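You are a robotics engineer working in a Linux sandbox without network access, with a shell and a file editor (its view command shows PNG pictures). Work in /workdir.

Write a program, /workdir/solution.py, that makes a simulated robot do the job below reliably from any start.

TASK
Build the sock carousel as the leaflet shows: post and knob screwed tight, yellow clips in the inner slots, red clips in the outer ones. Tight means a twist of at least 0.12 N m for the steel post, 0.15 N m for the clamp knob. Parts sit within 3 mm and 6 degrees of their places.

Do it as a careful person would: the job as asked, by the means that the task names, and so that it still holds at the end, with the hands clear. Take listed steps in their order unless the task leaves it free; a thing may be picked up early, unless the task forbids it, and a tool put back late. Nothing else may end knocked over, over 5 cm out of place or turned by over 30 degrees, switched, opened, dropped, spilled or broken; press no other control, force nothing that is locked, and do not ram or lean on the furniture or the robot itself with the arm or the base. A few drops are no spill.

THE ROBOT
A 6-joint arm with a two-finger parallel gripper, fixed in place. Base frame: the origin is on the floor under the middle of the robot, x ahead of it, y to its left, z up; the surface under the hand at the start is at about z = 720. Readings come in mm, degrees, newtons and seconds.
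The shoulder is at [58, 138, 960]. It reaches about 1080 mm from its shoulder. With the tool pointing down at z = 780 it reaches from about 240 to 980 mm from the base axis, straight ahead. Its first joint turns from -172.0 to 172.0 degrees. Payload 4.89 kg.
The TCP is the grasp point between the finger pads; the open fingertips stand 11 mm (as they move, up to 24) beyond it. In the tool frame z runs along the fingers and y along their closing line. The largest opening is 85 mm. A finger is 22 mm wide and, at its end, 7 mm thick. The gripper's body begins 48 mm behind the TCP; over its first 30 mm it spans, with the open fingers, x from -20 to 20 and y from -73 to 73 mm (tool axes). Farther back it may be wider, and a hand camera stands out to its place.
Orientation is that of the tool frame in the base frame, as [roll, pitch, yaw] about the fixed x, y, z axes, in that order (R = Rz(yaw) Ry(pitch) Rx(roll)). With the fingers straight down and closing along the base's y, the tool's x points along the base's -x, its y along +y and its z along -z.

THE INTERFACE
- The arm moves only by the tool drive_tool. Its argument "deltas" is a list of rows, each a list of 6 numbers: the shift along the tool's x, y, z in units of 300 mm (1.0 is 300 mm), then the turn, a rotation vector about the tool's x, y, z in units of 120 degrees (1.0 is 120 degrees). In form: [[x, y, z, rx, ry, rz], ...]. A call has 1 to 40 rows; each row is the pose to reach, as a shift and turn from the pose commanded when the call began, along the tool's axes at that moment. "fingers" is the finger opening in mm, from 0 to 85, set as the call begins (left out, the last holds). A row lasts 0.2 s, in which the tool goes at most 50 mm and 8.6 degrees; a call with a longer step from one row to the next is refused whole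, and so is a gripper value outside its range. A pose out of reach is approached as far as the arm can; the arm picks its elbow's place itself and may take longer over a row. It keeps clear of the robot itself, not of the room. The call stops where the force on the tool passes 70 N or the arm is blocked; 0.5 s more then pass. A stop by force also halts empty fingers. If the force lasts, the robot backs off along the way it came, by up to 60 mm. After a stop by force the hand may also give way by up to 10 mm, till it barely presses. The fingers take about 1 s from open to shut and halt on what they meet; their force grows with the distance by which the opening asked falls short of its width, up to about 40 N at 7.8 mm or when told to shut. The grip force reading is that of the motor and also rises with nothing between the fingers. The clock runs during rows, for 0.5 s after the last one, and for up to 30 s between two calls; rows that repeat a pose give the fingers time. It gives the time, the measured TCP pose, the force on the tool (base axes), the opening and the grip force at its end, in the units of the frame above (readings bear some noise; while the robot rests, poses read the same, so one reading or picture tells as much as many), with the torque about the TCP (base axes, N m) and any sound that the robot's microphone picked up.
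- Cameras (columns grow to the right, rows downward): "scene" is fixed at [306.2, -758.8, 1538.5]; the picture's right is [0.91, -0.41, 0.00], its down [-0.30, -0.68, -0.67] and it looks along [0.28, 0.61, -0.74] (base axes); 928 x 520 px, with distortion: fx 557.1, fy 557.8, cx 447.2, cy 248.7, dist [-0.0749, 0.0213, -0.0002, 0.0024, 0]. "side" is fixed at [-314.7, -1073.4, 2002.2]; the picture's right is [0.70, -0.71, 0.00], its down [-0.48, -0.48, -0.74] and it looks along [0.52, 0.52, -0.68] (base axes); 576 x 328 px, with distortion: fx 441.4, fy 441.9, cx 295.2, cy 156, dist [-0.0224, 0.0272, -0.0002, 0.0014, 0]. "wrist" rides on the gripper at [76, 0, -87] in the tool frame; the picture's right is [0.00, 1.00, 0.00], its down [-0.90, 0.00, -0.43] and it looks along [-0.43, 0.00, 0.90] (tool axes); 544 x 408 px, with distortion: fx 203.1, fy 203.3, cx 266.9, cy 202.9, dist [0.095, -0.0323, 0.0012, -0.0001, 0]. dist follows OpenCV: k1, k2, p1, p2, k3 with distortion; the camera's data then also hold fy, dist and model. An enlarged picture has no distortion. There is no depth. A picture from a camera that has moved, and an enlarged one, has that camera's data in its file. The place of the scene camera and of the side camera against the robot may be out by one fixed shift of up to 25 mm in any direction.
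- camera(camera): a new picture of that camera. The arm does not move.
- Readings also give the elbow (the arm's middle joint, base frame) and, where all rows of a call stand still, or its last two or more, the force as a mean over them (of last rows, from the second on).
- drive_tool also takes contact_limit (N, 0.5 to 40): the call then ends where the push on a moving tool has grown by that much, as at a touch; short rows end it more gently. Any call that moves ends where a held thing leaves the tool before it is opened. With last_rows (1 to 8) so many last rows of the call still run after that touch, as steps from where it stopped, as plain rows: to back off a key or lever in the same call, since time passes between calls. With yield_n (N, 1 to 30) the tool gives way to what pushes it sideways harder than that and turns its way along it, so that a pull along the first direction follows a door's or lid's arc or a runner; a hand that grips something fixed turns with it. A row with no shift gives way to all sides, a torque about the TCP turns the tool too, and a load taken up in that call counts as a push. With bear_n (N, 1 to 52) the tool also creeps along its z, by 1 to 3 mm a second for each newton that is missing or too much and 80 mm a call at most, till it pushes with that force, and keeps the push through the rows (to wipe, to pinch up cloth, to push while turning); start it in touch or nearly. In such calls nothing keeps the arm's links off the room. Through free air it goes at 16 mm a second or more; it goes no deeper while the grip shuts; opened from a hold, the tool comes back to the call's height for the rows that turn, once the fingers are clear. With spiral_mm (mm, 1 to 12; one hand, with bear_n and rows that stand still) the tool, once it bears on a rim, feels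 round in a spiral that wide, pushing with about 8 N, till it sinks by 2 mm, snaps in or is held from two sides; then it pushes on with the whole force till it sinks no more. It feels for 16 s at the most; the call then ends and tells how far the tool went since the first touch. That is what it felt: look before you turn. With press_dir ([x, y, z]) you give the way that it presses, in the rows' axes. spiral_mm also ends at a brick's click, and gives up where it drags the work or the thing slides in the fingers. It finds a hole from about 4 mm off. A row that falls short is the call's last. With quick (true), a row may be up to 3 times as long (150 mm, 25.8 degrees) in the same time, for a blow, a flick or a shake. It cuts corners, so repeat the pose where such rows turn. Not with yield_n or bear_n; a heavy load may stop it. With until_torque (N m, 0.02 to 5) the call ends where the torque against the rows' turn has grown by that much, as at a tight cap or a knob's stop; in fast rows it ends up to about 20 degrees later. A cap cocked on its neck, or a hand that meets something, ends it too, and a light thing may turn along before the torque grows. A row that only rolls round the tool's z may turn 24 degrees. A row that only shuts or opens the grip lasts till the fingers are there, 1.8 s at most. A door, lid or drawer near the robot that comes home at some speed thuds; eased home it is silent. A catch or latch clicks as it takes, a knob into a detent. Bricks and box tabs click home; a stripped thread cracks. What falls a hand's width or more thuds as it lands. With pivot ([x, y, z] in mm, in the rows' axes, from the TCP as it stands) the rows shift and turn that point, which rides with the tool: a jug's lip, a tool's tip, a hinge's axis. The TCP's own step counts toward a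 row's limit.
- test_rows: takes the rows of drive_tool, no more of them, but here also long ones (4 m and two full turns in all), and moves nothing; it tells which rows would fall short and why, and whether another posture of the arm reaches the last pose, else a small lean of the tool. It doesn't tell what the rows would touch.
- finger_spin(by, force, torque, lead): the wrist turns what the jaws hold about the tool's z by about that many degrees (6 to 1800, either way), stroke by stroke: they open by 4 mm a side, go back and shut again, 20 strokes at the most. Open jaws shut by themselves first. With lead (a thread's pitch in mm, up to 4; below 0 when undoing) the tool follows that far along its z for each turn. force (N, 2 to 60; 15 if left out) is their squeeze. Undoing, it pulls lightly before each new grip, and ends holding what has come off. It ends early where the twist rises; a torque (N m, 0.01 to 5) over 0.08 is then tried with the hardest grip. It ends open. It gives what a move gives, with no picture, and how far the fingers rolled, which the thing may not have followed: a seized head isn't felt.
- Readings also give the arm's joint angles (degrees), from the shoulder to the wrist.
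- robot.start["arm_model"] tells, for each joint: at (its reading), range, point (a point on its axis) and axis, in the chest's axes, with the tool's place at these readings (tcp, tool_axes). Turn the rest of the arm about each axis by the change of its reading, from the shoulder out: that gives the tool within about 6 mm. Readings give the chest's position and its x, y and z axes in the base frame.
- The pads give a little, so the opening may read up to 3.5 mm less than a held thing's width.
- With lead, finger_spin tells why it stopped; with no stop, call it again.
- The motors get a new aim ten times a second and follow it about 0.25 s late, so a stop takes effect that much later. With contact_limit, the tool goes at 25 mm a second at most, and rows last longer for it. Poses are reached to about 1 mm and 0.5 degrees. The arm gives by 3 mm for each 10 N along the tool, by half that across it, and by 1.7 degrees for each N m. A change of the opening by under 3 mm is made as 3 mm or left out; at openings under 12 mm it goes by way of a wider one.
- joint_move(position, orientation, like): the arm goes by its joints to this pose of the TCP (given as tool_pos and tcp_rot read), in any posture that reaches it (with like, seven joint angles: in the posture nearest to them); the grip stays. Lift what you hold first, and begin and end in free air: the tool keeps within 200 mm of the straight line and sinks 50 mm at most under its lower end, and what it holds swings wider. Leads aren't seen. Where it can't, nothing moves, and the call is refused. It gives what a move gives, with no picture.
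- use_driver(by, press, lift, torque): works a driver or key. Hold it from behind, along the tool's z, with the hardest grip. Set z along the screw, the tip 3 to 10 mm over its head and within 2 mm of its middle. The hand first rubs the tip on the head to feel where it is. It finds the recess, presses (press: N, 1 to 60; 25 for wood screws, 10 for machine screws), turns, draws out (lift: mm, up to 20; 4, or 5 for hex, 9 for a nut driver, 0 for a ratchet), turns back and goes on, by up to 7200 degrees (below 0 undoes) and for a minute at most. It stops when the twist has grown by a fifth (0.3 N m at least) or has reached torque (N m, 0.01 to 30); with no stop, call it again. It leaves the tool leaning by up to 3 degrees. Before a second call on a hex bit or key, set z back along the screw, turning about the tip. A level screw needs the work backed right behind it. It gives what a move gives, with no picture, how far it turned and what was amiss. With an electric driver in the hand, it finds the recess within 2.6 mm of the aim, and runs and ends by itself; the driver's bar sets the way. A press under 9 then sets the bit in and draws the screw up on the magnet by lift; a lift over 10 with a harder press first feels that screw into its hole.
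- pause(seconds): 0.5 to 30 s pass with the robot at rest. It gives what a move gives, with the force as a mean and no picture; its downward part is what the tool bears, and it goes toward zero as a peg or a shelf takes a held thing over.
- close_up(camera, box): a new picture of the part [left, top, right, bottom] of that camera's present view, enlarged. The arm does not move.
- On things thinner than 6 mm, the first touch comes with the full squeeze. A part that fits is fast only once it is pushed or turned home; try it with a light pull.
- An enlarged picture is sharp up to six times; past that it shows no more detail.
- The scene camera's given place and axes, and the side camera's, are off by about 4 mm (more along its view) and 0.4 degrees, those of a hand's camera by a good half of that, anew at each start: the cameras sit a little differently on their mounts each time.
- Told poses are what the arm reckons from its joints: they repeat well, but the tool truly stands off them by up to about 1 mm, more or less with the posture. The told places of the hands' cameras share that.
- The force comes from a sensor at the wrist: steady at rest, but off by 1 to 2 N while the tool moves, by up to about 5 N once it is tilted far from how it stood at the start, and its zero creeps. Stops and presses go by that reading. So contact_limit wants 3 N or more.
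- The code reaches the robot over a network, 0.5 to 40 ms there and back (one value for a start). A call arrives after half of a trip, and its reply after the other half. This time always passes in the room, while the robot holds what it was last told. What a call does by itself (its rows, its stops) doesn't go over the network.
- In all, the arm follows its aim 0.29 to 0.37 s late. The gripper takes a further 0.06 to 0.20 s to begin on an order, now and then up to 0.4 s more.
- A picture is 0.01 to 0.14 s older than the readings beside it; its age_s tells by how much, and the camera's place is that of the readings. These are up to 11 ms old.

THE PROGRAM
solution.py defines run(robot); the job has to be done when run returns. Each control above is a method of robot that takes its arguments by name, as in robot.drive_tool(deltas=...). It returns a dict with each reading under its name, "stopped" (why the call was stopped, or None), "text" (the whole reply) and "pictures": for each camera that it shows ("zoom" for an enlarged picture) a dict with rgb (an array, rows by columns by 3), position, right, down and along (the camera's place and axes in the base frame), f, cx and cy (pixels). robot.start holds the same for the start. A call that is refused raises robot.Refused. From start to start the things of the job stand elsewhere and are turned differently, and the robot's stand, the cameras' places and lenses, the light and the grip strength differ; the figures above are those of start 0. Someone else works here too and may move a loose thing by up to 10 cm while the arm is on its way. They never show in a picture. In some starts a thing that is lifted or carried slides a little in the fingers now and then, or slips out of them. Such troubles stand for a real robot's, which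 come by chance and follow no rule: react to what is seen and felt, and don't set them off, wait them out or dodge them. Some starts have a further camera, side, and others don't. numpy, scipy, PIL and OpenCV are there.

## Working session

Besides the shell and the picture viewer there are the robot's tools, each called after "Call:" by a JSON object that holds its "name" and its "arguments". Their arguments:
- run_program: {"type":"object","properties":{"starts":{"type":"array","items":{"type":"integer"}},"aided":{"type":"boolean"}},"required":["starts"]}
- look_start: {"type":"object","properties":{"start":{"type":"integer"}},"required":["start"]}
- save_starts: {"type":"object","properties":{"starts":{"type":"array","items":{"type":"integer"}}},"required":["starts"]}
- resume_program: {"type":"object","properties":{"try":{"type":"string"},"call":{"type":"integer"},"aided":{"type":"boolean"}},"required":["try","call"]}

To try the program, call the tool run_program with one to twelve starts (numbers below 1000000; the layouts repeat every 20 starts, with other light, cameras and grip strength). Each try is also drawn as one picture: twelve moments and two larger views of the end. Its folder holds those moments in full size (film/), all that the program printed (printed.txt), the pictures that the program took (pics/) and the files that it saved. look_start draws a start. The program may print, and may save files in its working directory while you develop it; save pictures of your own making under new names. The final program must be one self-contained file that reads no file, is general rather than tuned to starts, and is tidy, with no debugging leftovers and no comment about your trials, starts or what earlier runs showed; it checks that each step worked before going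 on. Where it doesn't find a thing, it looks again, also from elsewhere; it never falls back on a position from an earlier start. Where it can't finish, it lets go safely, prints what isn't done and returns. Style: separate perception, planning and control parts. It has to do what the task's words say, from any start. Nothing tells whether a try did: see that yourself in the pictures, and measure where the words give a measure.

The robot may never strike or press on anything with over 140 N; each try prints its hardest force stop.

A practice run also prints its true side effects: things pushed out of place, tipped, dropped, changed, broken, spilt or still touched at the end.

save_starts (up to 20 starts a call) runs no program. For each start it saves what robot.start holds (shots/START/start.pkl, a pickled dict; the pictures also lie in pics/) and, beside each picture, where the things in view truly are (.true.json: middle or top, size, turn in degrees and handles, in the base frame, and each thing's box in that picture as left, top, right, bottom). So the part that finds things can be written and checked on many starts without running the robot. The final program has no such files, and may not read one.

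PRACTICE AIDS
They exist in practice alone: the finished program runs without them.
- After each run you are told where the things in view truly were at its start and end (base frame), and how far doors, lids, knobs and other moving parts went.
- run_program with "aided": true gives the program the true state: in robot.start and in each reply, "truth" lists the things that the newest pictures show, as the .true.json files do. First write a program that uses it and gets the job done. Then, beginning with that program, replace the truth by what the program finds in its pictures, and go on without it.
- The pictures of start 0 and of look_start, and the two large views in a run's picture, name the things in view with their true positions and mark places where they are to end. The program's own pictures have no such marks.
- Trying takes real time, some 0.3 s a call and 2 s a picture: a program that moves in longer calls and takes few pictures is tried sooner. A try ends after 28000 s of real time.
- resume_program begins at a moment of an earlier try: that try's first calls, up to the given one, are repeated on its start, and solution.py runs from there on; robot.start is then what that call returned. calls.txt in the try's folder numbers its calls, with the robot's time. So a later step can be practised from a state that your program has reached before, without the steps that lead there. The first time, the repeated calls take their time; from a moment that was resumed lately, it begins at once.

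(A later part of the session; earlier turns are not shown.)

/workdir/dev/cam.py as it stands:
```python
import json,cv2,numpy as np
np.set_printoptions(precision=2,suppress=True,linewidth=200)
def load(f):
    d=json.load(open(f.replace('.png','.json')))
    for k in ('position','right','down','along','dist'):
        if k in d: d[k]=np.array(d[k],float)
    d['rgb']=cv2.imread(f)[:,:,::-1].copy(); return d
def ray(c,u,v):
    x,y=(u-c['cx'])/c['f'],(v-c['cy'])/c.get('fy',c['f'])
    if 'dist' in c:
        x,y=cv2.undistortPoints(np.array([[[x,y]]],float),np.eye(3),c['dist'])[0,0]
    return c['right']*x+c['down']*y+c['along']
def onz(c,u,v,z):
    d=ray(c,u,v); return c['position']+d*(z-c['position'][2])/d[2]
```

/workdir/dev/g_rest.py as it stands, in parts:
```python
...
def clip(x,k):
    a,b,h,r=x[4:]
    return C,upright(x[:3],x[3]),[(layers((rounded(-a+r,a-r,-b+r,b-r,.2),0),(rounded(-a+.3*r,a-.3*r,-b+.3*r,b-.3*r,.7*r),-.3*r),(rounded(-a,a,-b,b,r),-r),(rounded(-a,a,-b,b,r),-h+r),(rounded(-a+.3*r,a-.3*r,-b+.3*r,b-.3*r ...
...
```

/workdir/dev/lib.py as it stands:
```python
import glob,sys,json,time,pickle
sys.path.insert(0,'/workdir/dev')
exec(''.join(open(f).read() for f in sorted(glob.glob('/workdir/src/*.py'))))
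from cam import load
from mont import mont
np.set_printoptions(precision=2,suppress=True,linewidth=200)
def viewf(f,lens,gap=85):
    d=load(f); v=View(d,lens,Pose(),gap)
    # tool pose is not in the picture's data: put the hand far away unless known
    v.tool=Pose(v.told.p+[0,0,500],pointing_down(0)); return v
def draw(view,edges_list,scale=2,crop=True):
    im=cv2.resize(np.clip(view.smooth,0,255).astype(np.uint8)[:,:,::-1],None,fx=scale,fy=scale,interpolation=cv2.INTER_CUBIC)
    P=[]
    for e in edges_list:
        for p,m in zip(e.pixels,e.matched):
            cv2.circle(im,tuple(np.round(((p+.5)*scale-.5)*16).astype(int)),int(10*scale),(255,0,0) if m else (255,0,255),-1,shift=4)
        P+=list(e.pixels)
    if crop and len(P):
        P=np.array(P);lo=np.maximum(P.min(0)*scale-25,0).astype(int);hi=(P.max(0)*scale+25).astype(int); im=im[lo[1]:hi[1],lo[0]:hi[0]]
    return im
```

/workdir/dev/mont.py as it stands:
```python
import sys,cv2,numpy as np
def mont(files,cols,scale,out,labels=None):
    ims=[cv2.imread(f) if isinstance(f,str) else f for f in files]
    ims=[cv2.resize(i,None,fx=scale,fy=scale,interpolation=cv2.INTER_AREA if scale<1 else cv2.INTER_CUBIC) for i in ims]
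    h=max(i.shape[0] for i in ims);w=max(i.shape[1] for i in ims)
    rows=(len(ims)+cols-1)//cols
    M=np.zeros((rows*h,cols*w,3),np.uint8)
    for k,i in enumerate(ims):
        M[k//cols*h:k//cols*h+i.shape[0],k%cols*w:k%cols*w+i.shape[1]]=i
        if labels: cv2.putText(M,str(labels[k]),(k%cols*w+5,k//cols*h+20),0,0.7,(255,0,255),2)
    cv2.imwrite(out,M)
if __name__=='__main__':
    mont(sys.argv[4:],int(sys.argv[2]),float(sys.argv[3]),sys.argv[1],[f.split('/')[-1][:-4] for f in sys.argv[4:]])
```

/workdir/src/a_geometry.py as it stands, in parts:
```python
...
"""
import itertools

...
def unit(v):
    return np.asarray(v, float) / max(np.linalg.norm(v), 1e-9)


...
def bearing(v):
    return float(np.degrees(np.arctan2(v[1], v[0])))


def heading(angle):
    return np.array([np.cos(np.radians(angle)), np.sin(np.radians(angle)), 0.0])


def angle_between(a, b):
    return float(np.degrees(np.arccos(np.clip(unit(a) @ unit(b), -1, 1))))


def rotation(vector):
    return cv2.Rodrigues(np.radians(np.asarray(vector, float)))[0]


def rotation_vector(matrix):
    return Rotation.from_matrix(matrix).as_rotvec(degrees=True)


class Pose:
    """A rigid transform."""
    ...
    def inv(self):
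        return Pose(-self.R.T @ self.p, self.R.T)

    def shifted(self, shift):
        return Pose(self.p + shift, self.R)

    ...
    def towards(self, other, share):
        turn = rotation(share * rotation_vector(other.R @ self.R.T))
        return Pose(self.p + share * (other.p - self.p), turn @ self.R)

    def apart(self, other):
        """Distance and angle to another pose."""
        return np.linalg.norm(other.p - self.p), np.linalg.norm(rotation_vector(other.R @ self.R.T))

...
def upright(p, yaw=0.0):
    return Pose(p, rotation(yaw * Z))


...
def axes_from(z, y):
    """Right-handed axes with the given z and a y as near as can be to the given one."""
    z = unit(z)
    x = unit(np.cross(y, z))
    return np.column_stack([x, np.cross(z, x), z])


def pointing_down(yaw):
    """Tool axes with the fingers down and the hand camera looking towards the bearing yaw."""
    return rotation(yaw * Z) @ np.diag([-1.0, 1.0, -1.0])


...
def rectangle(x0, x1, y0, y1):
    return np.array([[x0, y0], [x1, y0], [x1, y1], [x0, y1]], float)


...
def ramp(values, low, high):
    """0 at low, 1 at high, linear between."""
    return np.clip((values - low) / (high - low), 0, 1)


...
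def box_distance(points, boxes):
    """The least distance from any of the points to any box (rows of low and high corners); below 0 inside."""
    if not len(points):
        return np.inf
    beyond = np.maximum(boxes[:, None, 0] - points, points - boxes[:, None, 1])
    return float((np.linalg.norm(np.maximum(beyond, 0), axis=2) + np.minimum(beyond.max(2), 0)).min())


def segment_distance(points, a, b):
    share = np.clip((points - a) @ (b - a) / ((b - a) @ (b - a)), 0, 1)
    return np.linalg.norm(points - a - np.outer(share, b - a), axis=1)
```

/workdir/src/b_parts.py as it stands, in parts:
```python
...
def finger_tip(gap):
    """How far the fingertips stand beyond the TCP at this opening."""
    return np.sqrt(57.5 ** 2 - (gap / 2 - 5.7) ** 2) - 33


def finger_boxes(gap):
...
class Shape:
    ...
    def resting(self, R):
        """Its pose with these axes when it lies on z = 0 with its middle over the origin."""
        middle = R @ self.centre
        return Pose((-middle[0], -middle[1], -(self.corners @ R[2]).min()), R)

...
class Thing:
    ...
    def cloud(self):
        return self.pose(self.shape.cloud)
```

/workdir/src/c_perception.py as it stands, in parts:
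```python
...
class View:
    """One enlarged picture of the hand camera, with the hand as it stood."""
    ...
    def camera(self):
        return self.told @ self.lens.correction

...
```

```bash
cd /workdir
cat > src/d_planning.py <<'E'


# ======================================================================================
# Planning
# ======================================================================================
HOVER = 70.0        # how far the hand stands back from a grip while it looks
ROOM = 20.0         # clearance kept on the way


class Reach:
    """The arm's kinematics, with the elbow up and the wrist as it starts."""
    ROLL_LIMIT = 166.0

    def __init__(self, start):
        model = start["arm_model"]
        chest = Pose(start["chest position"], np.transpose(start["chest axes"]))
        points, axes = chest(model["point"]), np.array(model["axis"]) @ chest.R.T
        self.base = points[0]
        self.sides = (points - self.base) @ axes[1]
        flat = points - np.outer(self.sides, axes[1])
        self.upper, self.fore = np.linalg.norm(flat[3] - flat[1]), np.linalg.norm(flat[4] - flat[3])
        self.wrist = abs((points[6] - points[5]) @ axes[5])
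        self.hand = (chest(model["tcp"]) - points[5]) @ axes[6]

    def posture(self, p, R):
        """The wrist's two corners, the arm's plane, its span and the last joint's angle, for many poses at once."""
        wrist = p - self.hand * R[..., 2]
        out = wrist - self.base
        swing = np.arctan2(out[..., 1], out[..., 0]) - np.arcsin(
            np.minimum(self.sides[5] / np.hypot(out[..., 0], out[..., 1]), 1))
        across = np.stack([-np.sin(swing), np.cos(swing), 0 * swing], -1)
        back = np.cross(across, R[..., 2])
        bend = np.linalg.norm(back, axis=-1)
        corner = wrist + self.wrist * back / np.maximum(bend, 1e-6)[..., None]
        span = np.linalg.norm(corner - self.sides[5] * across - self.base, axis=-1)
        roll = np.degrees(np.arctan2(-(back * R[..., 1]).sum(-1), (back * R[..., 0]).sum(-1)))
        return Posture(wrist, corner, across, bend, span, roll)

    def strain(self, p, R):
        """0 for an easy pose, more towards the arm's limits, and inf beyond them."""
        posture, longest = self.posture(p, R), self.upper + self.fore - 10
        able = (posture.span < longest) & (posture.span > 230) & (posture.bend > 0.45)
        effort = 3 * ramp(posture.span, longest - 50, longest) + 2 * ramp(posture.bend, 0.8, 0.45)
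        effort = effort + 2 * ramp(abs(posture.roll), 130, self.ROLL_LIMIT) + (posture.roll / 150) ** 2
        return np.where(able & (abs(posture.roll) < self.ROLL_LIMIT), effort, np.inf)

    def reaches(self, tool, spare=0.0):
        posture = self.posture(tool.p, tool.R)
        return 220 < posture.span < self.upper + self.fore - 4 - spare and posture.bend > 0.4

    def roll(self, tool):
        return float(self.posture(tool.p, tool.R).roll)

    def rolled(self, tool, roll):
        """The same place and direction of the tool, with the last joint at this angle."""
        return tool @ upright((0, 0, 0), roll - self.roll(tool))

    def links(self, tool):
        """The arm's links, each as two ends and a radius."""
        wrist, corner, across, _, span, _ = self.posture(tool.p, tool.R)
        end = corner - (self.sides[5] - self.sides[4]) * across
        line = unit(end - self.sides[4] * across - self.base)
        along = min((self.upper ** 2 - self.fore ** 2 + span ** 2) / (2 * span), self.upper)
        elbow = self.base + along * line + np.sqrt(self.upper ** 2 - along ** 2) * np.cross(line, across)
        return [(tool(-175 * Z), wrist - 15 * tool.R[:, 2], 45), (wrist, corner, 48), (corner, end - 12 * across, 50),
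                (end, elbow + self.sides[3] * across, 48),
                (elbow + self.sides[1] * across, self.base + self.sides[1] * across, 62)]

    def sweep(self, start, goal):
        """Closely spaced poses from one to another, round the base, with the last joint turning evenly."""
        rolls = self.roll(start), self.roll(goal)
        a, b = start.p - self.base, goal.p - self.base
        count = int(max(np.linalg.norm(b - a) / 14, abs(rolls[1] - rolls[0]) / 2.5,
                        angle_between(start.R[:, 2], goal.R[:, 2]) / 2.5)) + 1
        poses = []
        for share in np.linspace(0, 1, count + 1)[1:]:
            def between(first, last):
                return first + share * (last - first)

            radius, turn = between(np.hypot(*a[:2]), np.hypot(*b[:2])), between(bearing(a), bearing(b))
            along = between(rotation((turn - bearing(a)) * Z) @ start.R[:, 2],
                            rotation((turn - bearing(b)) * Z) @ goal.R[:, 2])
            tool = Pose(self.base + radius * heading(turn) + between(a[2], b[2]) * Z,
                        axes_from(along, heading(turn + 90)))
            poses.append(self.rolled(tool, between(*rolls)))
        return poses


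Posture = collections.namedtuple("Posture", "wrist corner across bend span roll")
Grip = collections.namedtuple("Grip", "tool held width dislike")
Grip.__doc__ = "The tool's pose in a part's frame as the fingers shut and once they hold it, and the part's width."
Route = collections.namedtuple("Route", "cost grip opening goal final")


def pinches(shape, width, face, spots, leans, depths, turns=(0,), frame=Pose(), sides=(1,), dislike=0.0):
    """Grips that close along the frame's y on a face (a rectangle in its x and z).

    The fingers come from above, leaning about y, and reach a depth beyond each spot (x, z).
    """
    tip, face = finger_tip(width), rectangle(*face).astype(np.float32)
    pad = np.insert(rectangle(-11, 11, tip - 36, tip), 1, 0, axis=1)
    boxes = np.vstack([finger_boxes(width + 1.5), BODY_BOXES + [[-3.0], [3.0]]])
    found = []
    for (x, z), lean, depth, side in itertools.product(spots, leans, depths, sides):
        along = rotation(lean * Y) @ -Z
        tool = Pose(np.array([x, 0, z]) + along * (depth - tip), axes_from(along, side * Y))
        area = cv2.intersectConvexConvex(pad.dot(tool.R.T)[:, ::2].astype(np.float32) + tool.p[::2].astype(np.float32),
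                                         face)[0]
        if area > 25 and box_distance((frame @ tool).inv()(shape.cloud), boxes) > 0:
            found.append((frame @ tool, area))
    most = max(area for _, area in found)
    tools = [(upright((0, 0, 0), turn) @ tool, area) for tool, area in found for turn in turns]
    return [Grip(tool, tool, width, dislike + min(0.8 * (most / area - 1), 5)) for tool, area in tools]


def arm_grips():
    leans, grips = np.arange(-180, 180, 15) + 0.0, []
    for along, side in itertools.product((33, 48, 70, 94, 128), (1, -1)):
        dislike = (along - 33) / 18 + 4 * (side < 0)
        across = pinches(ARM, 24, (22, 141, -10, 0), [(along, -5)], np.append(leans, (5, -5, 10, -10)), (8, 3, -2, -6),
                         sides=(side,), dislike=dislike)
        askew = [grip._replace(tool=grip.tool.turned(roll * X, about=(0, 0, -5)), dislike=grip.dislike + 3)
                 for grip in across for roll in (-18, 18) if grip.tool.R[2, 2] < -0.8]
        edgewise = pinches(ARM, 10, (22, 141, -12, 12), [(along, 0)], leans, (9, 2), sides=(side,),
                           frame=Pose(-5 * Z, rotation(90 * X)), dislike=dislike + 4)
        grips += across + askew + edgewise
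    return grips


def clip_grips(shape):
    leans = np.arange(-90, 91, 10) + 0.0
    return (pinches(shape, 18, (-11, 11, 1, 11), [(0, 6)], leans, (4, 0), (0, 180))
            + pinches(shape, 26, (-7, 7, 1, 11), [(0, 6)], leans, (4, 0), (0, 180), upright((0, 0, 0), 90), dislike=3))


@functools.lru_cache(None)
def grips_of(shape):
    """All the ways to hold a shape, and the same as arrays."""
    around, every_way, slanted = np.arange(0, 360, 15), np.arange(-180, 180, 15) + 0.0, np.arange(-40, 41, 8) + 0.0
    grips = {
        FOOT: lambda: pinches(FOOT, 8, (-3, 3, 24, 36), [(0, 30)], slanted, (4.5, 1), around),
        POST: lambda: pinches(POST, 8, (-3, 3, 122, 183), [(0, 150)], every_way, (12,), around)
        + pinches(POST, 22, (-3, 3, 0, 120), [(0, 100)], every_way, (8, 3), around),
        HUB: lambda: pinches(HUB, 58, (-3, 3, 1, 31), [(0, 18)], every_way, (9, 4), around),
        COVER: lambda: pinches(COVER, 56, (-3, 3, 1, 9), [(0, 5), (-6, 5), (6, 5)], slanted, (3.2, 1.5, -0.5), around),
        KNOB: lambda: pinches(KNOB, 32.5, (-5, 5, 4, 17), [(0, 11)], every_way, (8, 5, 2), around),
        ARM: arm_grips,
    }.get(shape, lambda: clip_grips(shape))()
    return grips, np.array([grip.dislike for grip in grips])


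class Obstacles:
    """The table and the things on it, as far as they are in the way."""

    def __init__(self, things, level, reach):
        self.level, self.reach = level, reach
        self.points = np.vstack([thing.cloud for thing in things] + [[0, 0, -1000.0]])
        self.tree, self.sparse = cKDTree(self.points), self.points[::4]

    def clearance(self, tool, gap, load=None):
        """The room round the hand, the arm and a load (points in the tool's frame)."""
        fingers = finger_boxes(gap)
        boxes = np.vstack([fingers, BODY_BOXES + [[-4.0], [4.0]]])
        near = tool.inv()(self.points)
        near = near[((near > boxes[:, 0].min(0) - ROOM - 5) & (near < boxes[:, 1].max(0) + ROOM + 5)).all(1)]
        lowest = tool.p[2] + (boxes * tool.R[2]).min(1).sum(1).min()
        room = min(box_distance(near, boxes), lowest - self.level)
        for a, b, radius in self.reach.links(tool):
            room = min(room, min(segment_distance(self.sparse, a, b).min(), a[2] - self.level) - radius - 8)
        if load is not None:
            points = tool(load)
            room = min(room, self.tree.query(points, distance_upper_bound=2 * ROOM)[0].min(),
                       points[:, 2].min() - self.level)
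        return room

    def in_sight(self, eye, point):
        return segment_distance(self.points, eye, point + 25 * unit(eye - point)).min() > 8

    def above(self, tool, height):
        """The pose raised to a height, and drawn in as far as the arm needs."""
        raised = tool.shifted(max(height - tool.p[2], 0) * Z)
        inward = -heading(bearing(tool.p - self.reach.base))
        for _ in range(30 if raised.p[2] > tool.p[2] else 0):
            if self.reach.reaches(raised, 15):
                break
            raised = raised.shifted(10 * inward)
        return raised

    def way(self, start, goal, gap, load=None):
        """The legs of the lowest clear way from one pose to another, or None."""
        ends = [(end.p, min(self.clearance(end, gap, load) - 1.5, ROOM)) for end in (start, goal)]

        def clear(tool):
            needed = min([ROOM] + [room + 0.2 * max(np.linalg.norm(tool.p - p) - 70, 0) for p, room in ends])
            return self.reach.reaches(tool) and self.clearance(tool, gap, load) >= needed

        for height in np.arange(min(start.p[2], goal.p[2]), self.level + 480, 35):
            corners = [start, self.above(start, height), self.above(goal, height), goal]
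            legs = [self.reach.sweep(a, b) for a, b in zip(corners, corners[1:]) if max(a.apart(b)) > 0.01]
            if all(clear(tool) for leg in legs for tool in leg[::-2]):
                return legs
        return None


class Stance:
    """What it costs to hold a shape by each of its grips while it stands at one of some poses.

    rise is how far it must be lifted along its z to come free; None for a thing that is picked up where it lies.
    """

    def __init__(self, shape, poses, obstacles, rise=None):
        self.grips, self.poses, self.obstacles, self.rise = grips_of(shape)[0], poses, obstacles, rise
        self.tools = [grip.tool if rise is None else grip.held for grip in self.grips]
        own_p, own_R = np.array([tool.p for tool in self.tools]), np.array([tool.R for tool in self.tools])
        self.bound, self.known = np.column_stack([self.estimate(pose(own_p), pose.R @ own_R) for pose in poses]), {}

    def estimate(self, p, R):
        reach, lift = self.obstacles.reach, (self.rise or 0) + 35
        lean = np.degrees(np.arccos(np.clip(-R[:, 2, 2], -1, 1)))
        glance = np.degrees(np.arccos(np.clip(-R[:, 2] @ HAND_CAMERA.R[:, 2], -1, 1)))
        cost = (lean / 22) ** 2 + (R[:, 2, 1] / 0.25) ** 2 + (np.maximum(glance - 50, 0) / 15) ** 2
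        cost += np.maximum(reach.strain(p, R), reach.strain(p + lift * Z, R))
        return np.where(lean < 95, cost + 0 * reach.strain(p - HOVER * R[..., 2], R).clip(0, 1), np.inf)

    def check(self, number, pose):
        """The cost of the tightness round one grip, and the opening that suits it."""
        tool, width, room = pose @ self.tools[number], self.grips[number].width, self.obstacles.clearance
        shut = room(tool, width)
        if shut < 1 or not self.obstacles.reach.reaches(tool @ Pose(-HOVER * Z)):
            return np.inf, None
        for opening, cost in ((width + 14, 0), (width + 8, 1)):
            opened = min(room(tool @ Pose(-back * Z), opening) for back in (0, 20, 45, HOVER))
            if opened >= 1 and room(tool.shifted(((self.rise or 0) + 35) * Z), width) >= 1:
                return cost + 2 * ramp(min(shut + 3, opened), 9, 1), opening
        return np.inf, None

    def best(self, number):
        """The cost, opening and pose that are best for one grip."""
        if number not in self.known:
            best = np.inf, None, None
            for column in np.argsort(self.bound[number])[:8]:
                if self.bound[number, column] + 0.5 >= best[0]:
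                    break
                cost, opening = self.check(number, self.poses[column])
                if self.bound[number, column] + cost < best[0]:
                    best = self.bound[number, column] + cost, opening, self.poses[column]
            self.known[number] = best
        return self.known[number]


def transfer(source, target, dislike, ceiling=np.inf, final=True):
    """The cheapest grip that works in two stances."""
    bound = dislike + source.bound.min(1) + target.bound.min(1)
    best = Route(ceiling, None, None, None, final)
    for number in np.argsort(bound)[:1200]:
        if bound[number] + 0.5 >= best.cost:
            break
        cost, opening, _ = source.best(number)
        if cost < np.inf:
            more, _, goal = target.best(number)
            if dislike[number] + cost + more < best.cost:
                best = Route(dislike[number] + cost + more, source.grips[number], opening, goal, final)
    return best


class World:
    """Everything that is known about the table, and the plans that follow from it."""
    REGRIP_COST = 9.0

    def __init__(self, reach):
        self.reach, self.level, self.table, self.things = reach, TABLE_HEIGHT, None, []
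        self.shunned = []

    def all(self, shape, fitted=None):
        return [thing for thing in self.things if thing.shape is shape and fitted in (None, thing.fitted)]

    def carousel(self):
        return [thing for thing in self.things if thing.fitted]

    def obstacles(self, *without):
        return Obstacles([thing for thing in self.things if thing not in without], self.level, self.reach)

    def dislike(self, shape):
        """The grips' own costs, and more for those near one that has failed."""
        grips, dislike = grips_of(shape)
        for failed in (grip for other, grip in self.shunned if other is shape):
            dislike = dislike + [4.0 * (np.trace(grip.tool.R.T @ failed.tool.R) > 2.9) for grip in grips]
        return dislike

    def route(self, thing, goals, rise):
        """How to take a thing to one of its goals or, failing that, to a place where it can be gripped anew."""
        shape, obstacles, dislike = thing.shape, self.obstacles(thing), self.dislike(thing.shape)
        source, target = Stance(shape, [thing.pose], obstacles), Stance(shape, goals, obstacles, rise)
        best = transfer(source, target, dislike)
        total = best.cost
        if total > self.REGRIP_COST + 6 and shape in LAYOVERS:
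            for pose in self.layovers(thing):
                ceiling = total - self.REGRIP_COST
                onward = transfer(Stance(shape, [pose], obstacles), target, dislike, ceiling)
                if onward.grip is not None:
                    first = transfer(source, Stance(shape, [pose], obstacles, 0), 0.4 * dislike,
                                     ceiling - onward.cost, final=False)
                    if first.grip is not None:
                        best, total = first, first.cost + onward.cost + self.REGRIP_COST
        return best if best.grip is not None else None

    def ground(self, without, margin):
        """Spots on the table at least a margin from its edges, and how far each is from the things on it."""
        spots = np.mgrid[300:900:15, -600:600:15].reshape(2, -1).T.astype(float)
        spots = spots[[cv2.pointPolygonTest(self.table, tuple(spot), True) > margin for spot in spots]]
        flat = np.vstack([thing.cloud[::2, :2] for thing in self.things if thing not in without])
        return np.insert(spots, 2, self.level, axis=1), cKDTree(flat).query(spots)[0]

    def layovers(self, thing):
        """Poses in free places of the table in which a thing can be left for a moment."""
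        spots, room = self.ground([thing], thing.shape.radius + 25)
        radius = np.hypot(*spots[:, :2].T)
        worth = np.minimum(room, 150) - 0.4 * np.maximum(abs(radius - 640) - 90, 0)
        worth -= 0.03 * np.linalg.norm(spots - thing.middle, axis=1)
        poses = []
        for _ in range(2):
            best = worth.argmax()
            worth[np.linalg.norm(spots - spots[best], axis=1) < 150] = -np.inf
            for rest, yaw in itertools.product(LAYOVERS[thing.shape], range(0, 360, 30)):
                pose = upright(spots[best], yaw) @ thing.shape.resting(rotation(rest))
                if np.linalg.norm(pose(thing.shape.corners)[:, :2] - spots[best, :2], axis=1).max() + 8 < room[best]:
                    poses.append(pose)
        return poses

    def site(self, farthest, wanted):
        """A place for the carousel within a radius, which leaves the wanted things free to be picked up."""
        foot = self.all(FOOT)[0]
        spots, room = self.ground(self.carousel(), 90)
        radius = np.hypot(*spots[:, :2].T)
        cost = np.linalg.norm(spots - foot.pose.p, axis=1) / 100 + np.maximum(radius - farthest, 0) / 12
        cost += np.maximum(560 - radius, 0) / 30 + 2 * ramp(room, 115, 82) + np.where(room < 82, np.inf, 0)
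        for thing in wanted:
            cost += 4 * ramp(np.linalg.norm((spots - thing.middle)[:, :2], axis=1), 270, 120) ** 2
        for thing in self.things:
            high = thing.cloud[thing.cloud[:, 2] > self.level + 115, :2]
            if len(high) and not thing.fitted and thing.shape is not POST:
                cost += 20 * ramp(cKDTree(high).query(spots[:, :2])[0], CAROUSEL_RADIUS + 70, CAROUSEL_RADIUS)
        return spots[cost.argmin()] if len(cost) and cost.min() < np.inf else None

    def lift_over(self, site):
        """How high the carousel must be lifted on a straight way to a site."""
        start = self.all(FOOT)[0].pose.p
        points = self.obstacles(*self.carousel()).points
        under = points[segment_distance(points * (1, 1, 0), start * (1, 1, 0), site * (1, 1, 0)) < 78]
        return max(under[:, 2].max(initial=0) + 10 - self.level, 5.0)

    def viewpoint(self, point, distance, now, gap, yaws=None, leans=(0, -20, 20, -40), load=None, without=()):
        """A pose near the present one from which the hand camera sees a point, or None."""
        obstacles, ray = self.obstacles(*without), unit((-0.3, 0, 1))
        facing = bearing(-now.R[:, 0])
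        yaws = facing + np.array([0, 30, -30, 60, -60, 100, -100, 140, -140, 180]) if yaws is None else yaws
        for farther, lean, yaw in itertools.product((0, 60, 140), leans, yaws):
            R = pointing_down(yaw) @ rotation(lean * Y)
            tool = Pose(point - R @ (HAND_CAMERA.p + (distance + farther) * ray), R)
            if self.reach.strain(tool.p, R) < np.inf and obstacles.clearance(tool, gap, load) > 15:
                return tool
        return None


LAYOVERS = {ARM: [(0, 10.4, 0), (0, -90, 0)], HUB: [(0, 0, 0), ON_SIDE], KNOB: [(0, 0, 0), ON_SIDE], COVER: [(0, 0, 0)]}
E
sed -i 's/^import itertools$/import collections\nimport functools\nimport itertools/' src/a_geometry.py
cat > src/e_control.py <<'E'


# ======================================================================================
# Control
# ======================================================================================
class Trouble(Exception):
    """Something did not go as planned, and the table has to be looked over again."""


class Hand:
    """Moves the tool, works the fingers and takes pictures."""
    ROW_SHIFT, ROW_TURN, ROW_ROLL, MOST_ROWS = 46.0, 8.2, 23.0, 40

    def __init__(self, robot, lens):
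        self.robot, self.lens = robot, lens
        self.read(robot.start)
        self.camera = robot.start["pictures"]["wrist"]

    def read(self, reply):
        self.tool = Pose(reply["tool_pos"], Rotation.from_euler("xyz", reply["tcp_rot"], degrees=True).as_matrix())
        self.gap, self.force, self.torque = reply["finger_gap"], np.array(reply["ft_force"]), np.array(reply["torque"])
        self.stopped = reply["stopped"]

    def send(self, rows, **options):
        """Rows of shifts in mm and turns in degrees; tells whether they all ran."""
        deltas = (np.array(rows, float) / (300, 300, 300, 120, 120, 120)).tolist()
        try:
            self.read(self.robot.drive_tool(deltas=deltas, **options))
        except self.robot.Refused as refusal:
            raise Trouble(f"a move was refused ({refusal})") from None
        return not self.stopped

    def follow(self, poses, **options):
        """One row for each pose, in as many calls as it takes."""
        while poses:
            rows, turned = [], np.zeros(3)
            for pose in poses[:self.MOST_ROWS]:
                step = self.tool.inv() @ pose
                turned = rotation_vector(step.R)
                rows.append(np.concatenate([step.p, turned]))
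            poses = poses[len(rows):]
            if not self.send(rows, **options):
                return False
        return True

    def along(self, legs, pace=1.0, **options):
        """Follows closely spaced poses in rows as long as is allowed, and eases into the last."""
        poses, last = [], self.tool
        for leg in legs:
            for pose, following in zip(leg, leg[1:] + [None]):
                if following is None or max(np.divide(last.apart(following), (self.ROW_SHIFT, self.ROW_TURN))) > pace:
                    poses.append(pose)
                    last = pose
        if not poses:
            return True
        return self.follow(poses[:-1] + [([self.tool] + poses)[-2].towards(last, 0.75), last, last], **options)

    def line(self, goal, step=30.0, start=None, **options):
        start = start or self.tool
        count = int(max(np.divide(start.apart(goal), (step, 6.0)))) + 1
        return [start.towards(goal, share) for share in np.linspace(0, 1, count + 1)[1:]]

    def move(self, *goals, step=30.0, **options):
        """Straight to each goal in turn; tells whether nothing stopped it."""
        poses = []
        for goal in goals:
            poses += self.line(goal, step, poses[-1] if poses else None)
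        return self.follow(poses + poses[-1:], **options)

    def set_fingers(self, opening):
        self.send([np.zeros(6)], fingers=float(np.clip(opening, 0, 85)))
        return self.gap

    def roll(self, angle, advance=0.0, step=ROW_ROLL, **options):
        """Turns about the tool's z while going along it; tells whether nothing stopped it."""
        count = int(np.ceil(abs(angle) / step))
        return self.send(np.outer(np.arange(1, count + 1) / count, (0, 0, advance, 0, 0, angle)), **options)

    def feel_in(self, direction, width, force):
        """Presses along a direction and feels round for a hole."""
        self.send(np.zeros((2, 6)), bear_n=force, spiral_mm=width, press_dir=(self.tool.R.T @ direction).tolist())

    def wide_view(self):
        height, width = self.camera["rgb"].shape[:2]
        return self.view_box(self.camera["cx"], 0.285 * height, 0.285 * width)

    def view(self, points, margin=12.0):
        """An enlarged picture that takes in the points and a margin round them."""
        height, width = self.camera["rgb"].shape[:2]
        seen = (self.tool @ HAND_CAMERA).inv()(points)
        depth = np.maximum(seen[:, 2:], 30)
        rays = np.clip(seen[:, :2] / depth, -1.5, 1.5)
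        square = np.minimum((rays ** 2).sum(1, keepdims=True), 2)
        bulge = 1 + self.camera["dist"][0] * square + self.camera["dist"][1] * square ** 2
        pixels = rays * bulge * self.camera["f"] + (self.camera["cx"], self.camera["cy"])
        spare = margin * self.camera["f"] / depth
        low = np.clip((pixels - spare).min(0), 0, (width, height))
        high = np.clip((pixels + spare).max(0), 0, (width, height))
        return self.view_box(*(low + high) / 2, max((high - low) * (1, width / height)) / 2)

    def view_box(self, column, row, half_width):
        size = np.array(self.camera["rgb"].shape[1::-1])
        half = np.clip(half_width / size[0], 1 / 10, 1 / 2.2) * size
        middle = np.clip((column, row), half, size - half)
        corners = np.concatenate([middle - half, middle + half]).astype(int).tolist()
        return View(self.robot.close_up(camera="wrist", box=corners)["pictures"]["zoom"], self.lens, self.tool, self.gap)
E
cat runs/007_start17/printed.txt | cut -c1-260 | head -30; python3 -c "
import pickle; s=pickle.load(open('shots/0/start.pkl','rb')); print({k:v for k,v in s['pictures']['wrist'].items() if k!='rgb'})"
```

```text
go [ 724.9 -104.1  890. ] err [0.4 0.  0.4] [0.06 0.13 0.2 ] F [0.4, 0.5, -0.3] T [-0.07, 0.06, 0.01] gap 34.3 0.0 t 145.7 None [] real 3.6
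go [ 724.9 -104.1  876. ] err [-0.2  0.4  3.4] [0.06 0.13 0.2 ] F [0.1, 0.4, 0.3] T [-0.06, 0.02, 0.02] gap 34.3 0.1 t 147.8 stopped in row 8: the force on the tool changed by as much as was asked; the commanded pose now lies on the row's line, as far along as
go [ 724.7 -103.7  880.9] err [-0.1  0.  -0.5] [0. 0. 0.] F [0.1, 0.4, -0.5] T [-0.06, 0.01, 0.02] gap 34.3 0.1 t 148.7 None [] real 0.8
go [ 724.6 -103.7  880.4] err [ 0.1 -0.7  0.4] [-0.06 -0.13 -0.1 ] F [1.5, -2.0, 0.0] T [-0.12, 0.07, 0.02] gap 22.0 41.7 t 150.8 None [] real 2.7
0 -162.8 [-0.04, 0.06, 0.19] [0.4, -0.1, 0.4] None
1 -165.5 [-0.02, 0.01, 0.22] [0.0, 0.0, 0.0] None
2 -168.6 [-0.02, 0.01, 0.25] [0.0, 0.1, -0.1] None
3 -171.5 [-0.07, 0.02, 0.24] [-0.1, 0.4, -0.1] None
4 -174.2 [-0.02, 0.08, 0.46] [0.4, 0.1, 0.0] None
5 -177.2 [-0.11, 0.06, 0.43] [0.3, 0.6, -0.1] None
6 179.6 [-0.03, 0.03, 0.38] [0.1, 0.1, 0.2] None
7 176.5 [-0.04, 0.02, 0.31] [-0.2, 0.2, -0.2] None
8 173.6 [-0.05, 0.02, 0.31] [0.0, 0.3, 0.1] None
9 170.6 [-0.07, 0.08, 0.41] [0.5, 0.4, 0.2] None
10 167.8 [-0.05, 0.05, 0.51] [0.2, 0.2, -0.3] None
11 164.9 [-0.09, 0.03, 0.52] [0.1, 0.6, -0.1] None
go [ 724.7 -104.1  880.7] err [0. 0. 0.] [-0. -0. -1.] F [0.5, 0.6, 0.2] T [-0.07, 0.07, 0.03] gap 33.7 0.0 t 167.8 None [] real 1.9
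go [ 724.7 -104.1  880.7] err [0.  0.  0.1] [0. 0. 0.] F [0.8, 0.9, 0.0] T [-0.13, 0.11, 0.04] gap 22.0 41.9 t 170.0 None [] real 2.7
go [ 724.7 -104.1  900.8] err [ 0.2  0.3 -0.6] [0. 0. 0.] F [0.2, 0.5, -17.3] T [-0.06, 0.04, 0.0] gap 22.0 41.1 t 172.1 None [] real 2.8
go [ 724.9 -103.8  880.2] err [-0.3 -0.5  0.5] [0. 0. 0.] F [0.4, 0.4, -16.4] T [-0.06, 0.11, 0.01] gap 22.0 41.7 t 174.2 None [] real 2.9
0 167.0 [-0.09, 0.09, -0.01] [0.2, 0.0, -15.4]
1 170.1 [-0.09, 0.02, 0.02] [1.4, 0.5, -15.4]
2 172.9 [0.1, 0.1, -0.05] [0.0, 0.7, -15.0]
3 175.9 [-0.18, -0.05, -0.01] [0.3, 0.0, -15.7]
4 178.8 [-0.11, 0.03, -0.04] [0.2, 0.4, -15.7]
5 -178.3 [-0.01, 0.03, -0.04] [0.3, 0.2, -15.0]
6 -175.2 [-0.09, 0.03, -0.05] [0.5, 0.4, -15.4]
7 -172.0 [-0.08, 0.07, 0.01] [-0.8, 0.3, -15.6]
8 -169.0 [-0.09, 0.13, 0.03] [-0.3, -0.3, -16.3]
9 -166.0 [-0.06, 0.06, 0.0] [0.9, 1.1, -15.5]
{'position': array([ 459.2,  140.6, 1146.2]), 'right': array([0.0025, 1.    , 0.0018]), 'down': array([ 0.9021, -0.003 ,  0.4315]), 'along': array([ 4.315e-01,  6.000e-04, -9.021e-01]), 'f': 203.1, 'cx': 266.9, 'cy': 202.9, 'fy': 203.3, 'dist': array([ 0.095 , -0.0323,  0.0012, -0.0001,  0.    ]), 'model': 'radial', 'age_s': 0.037}
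```

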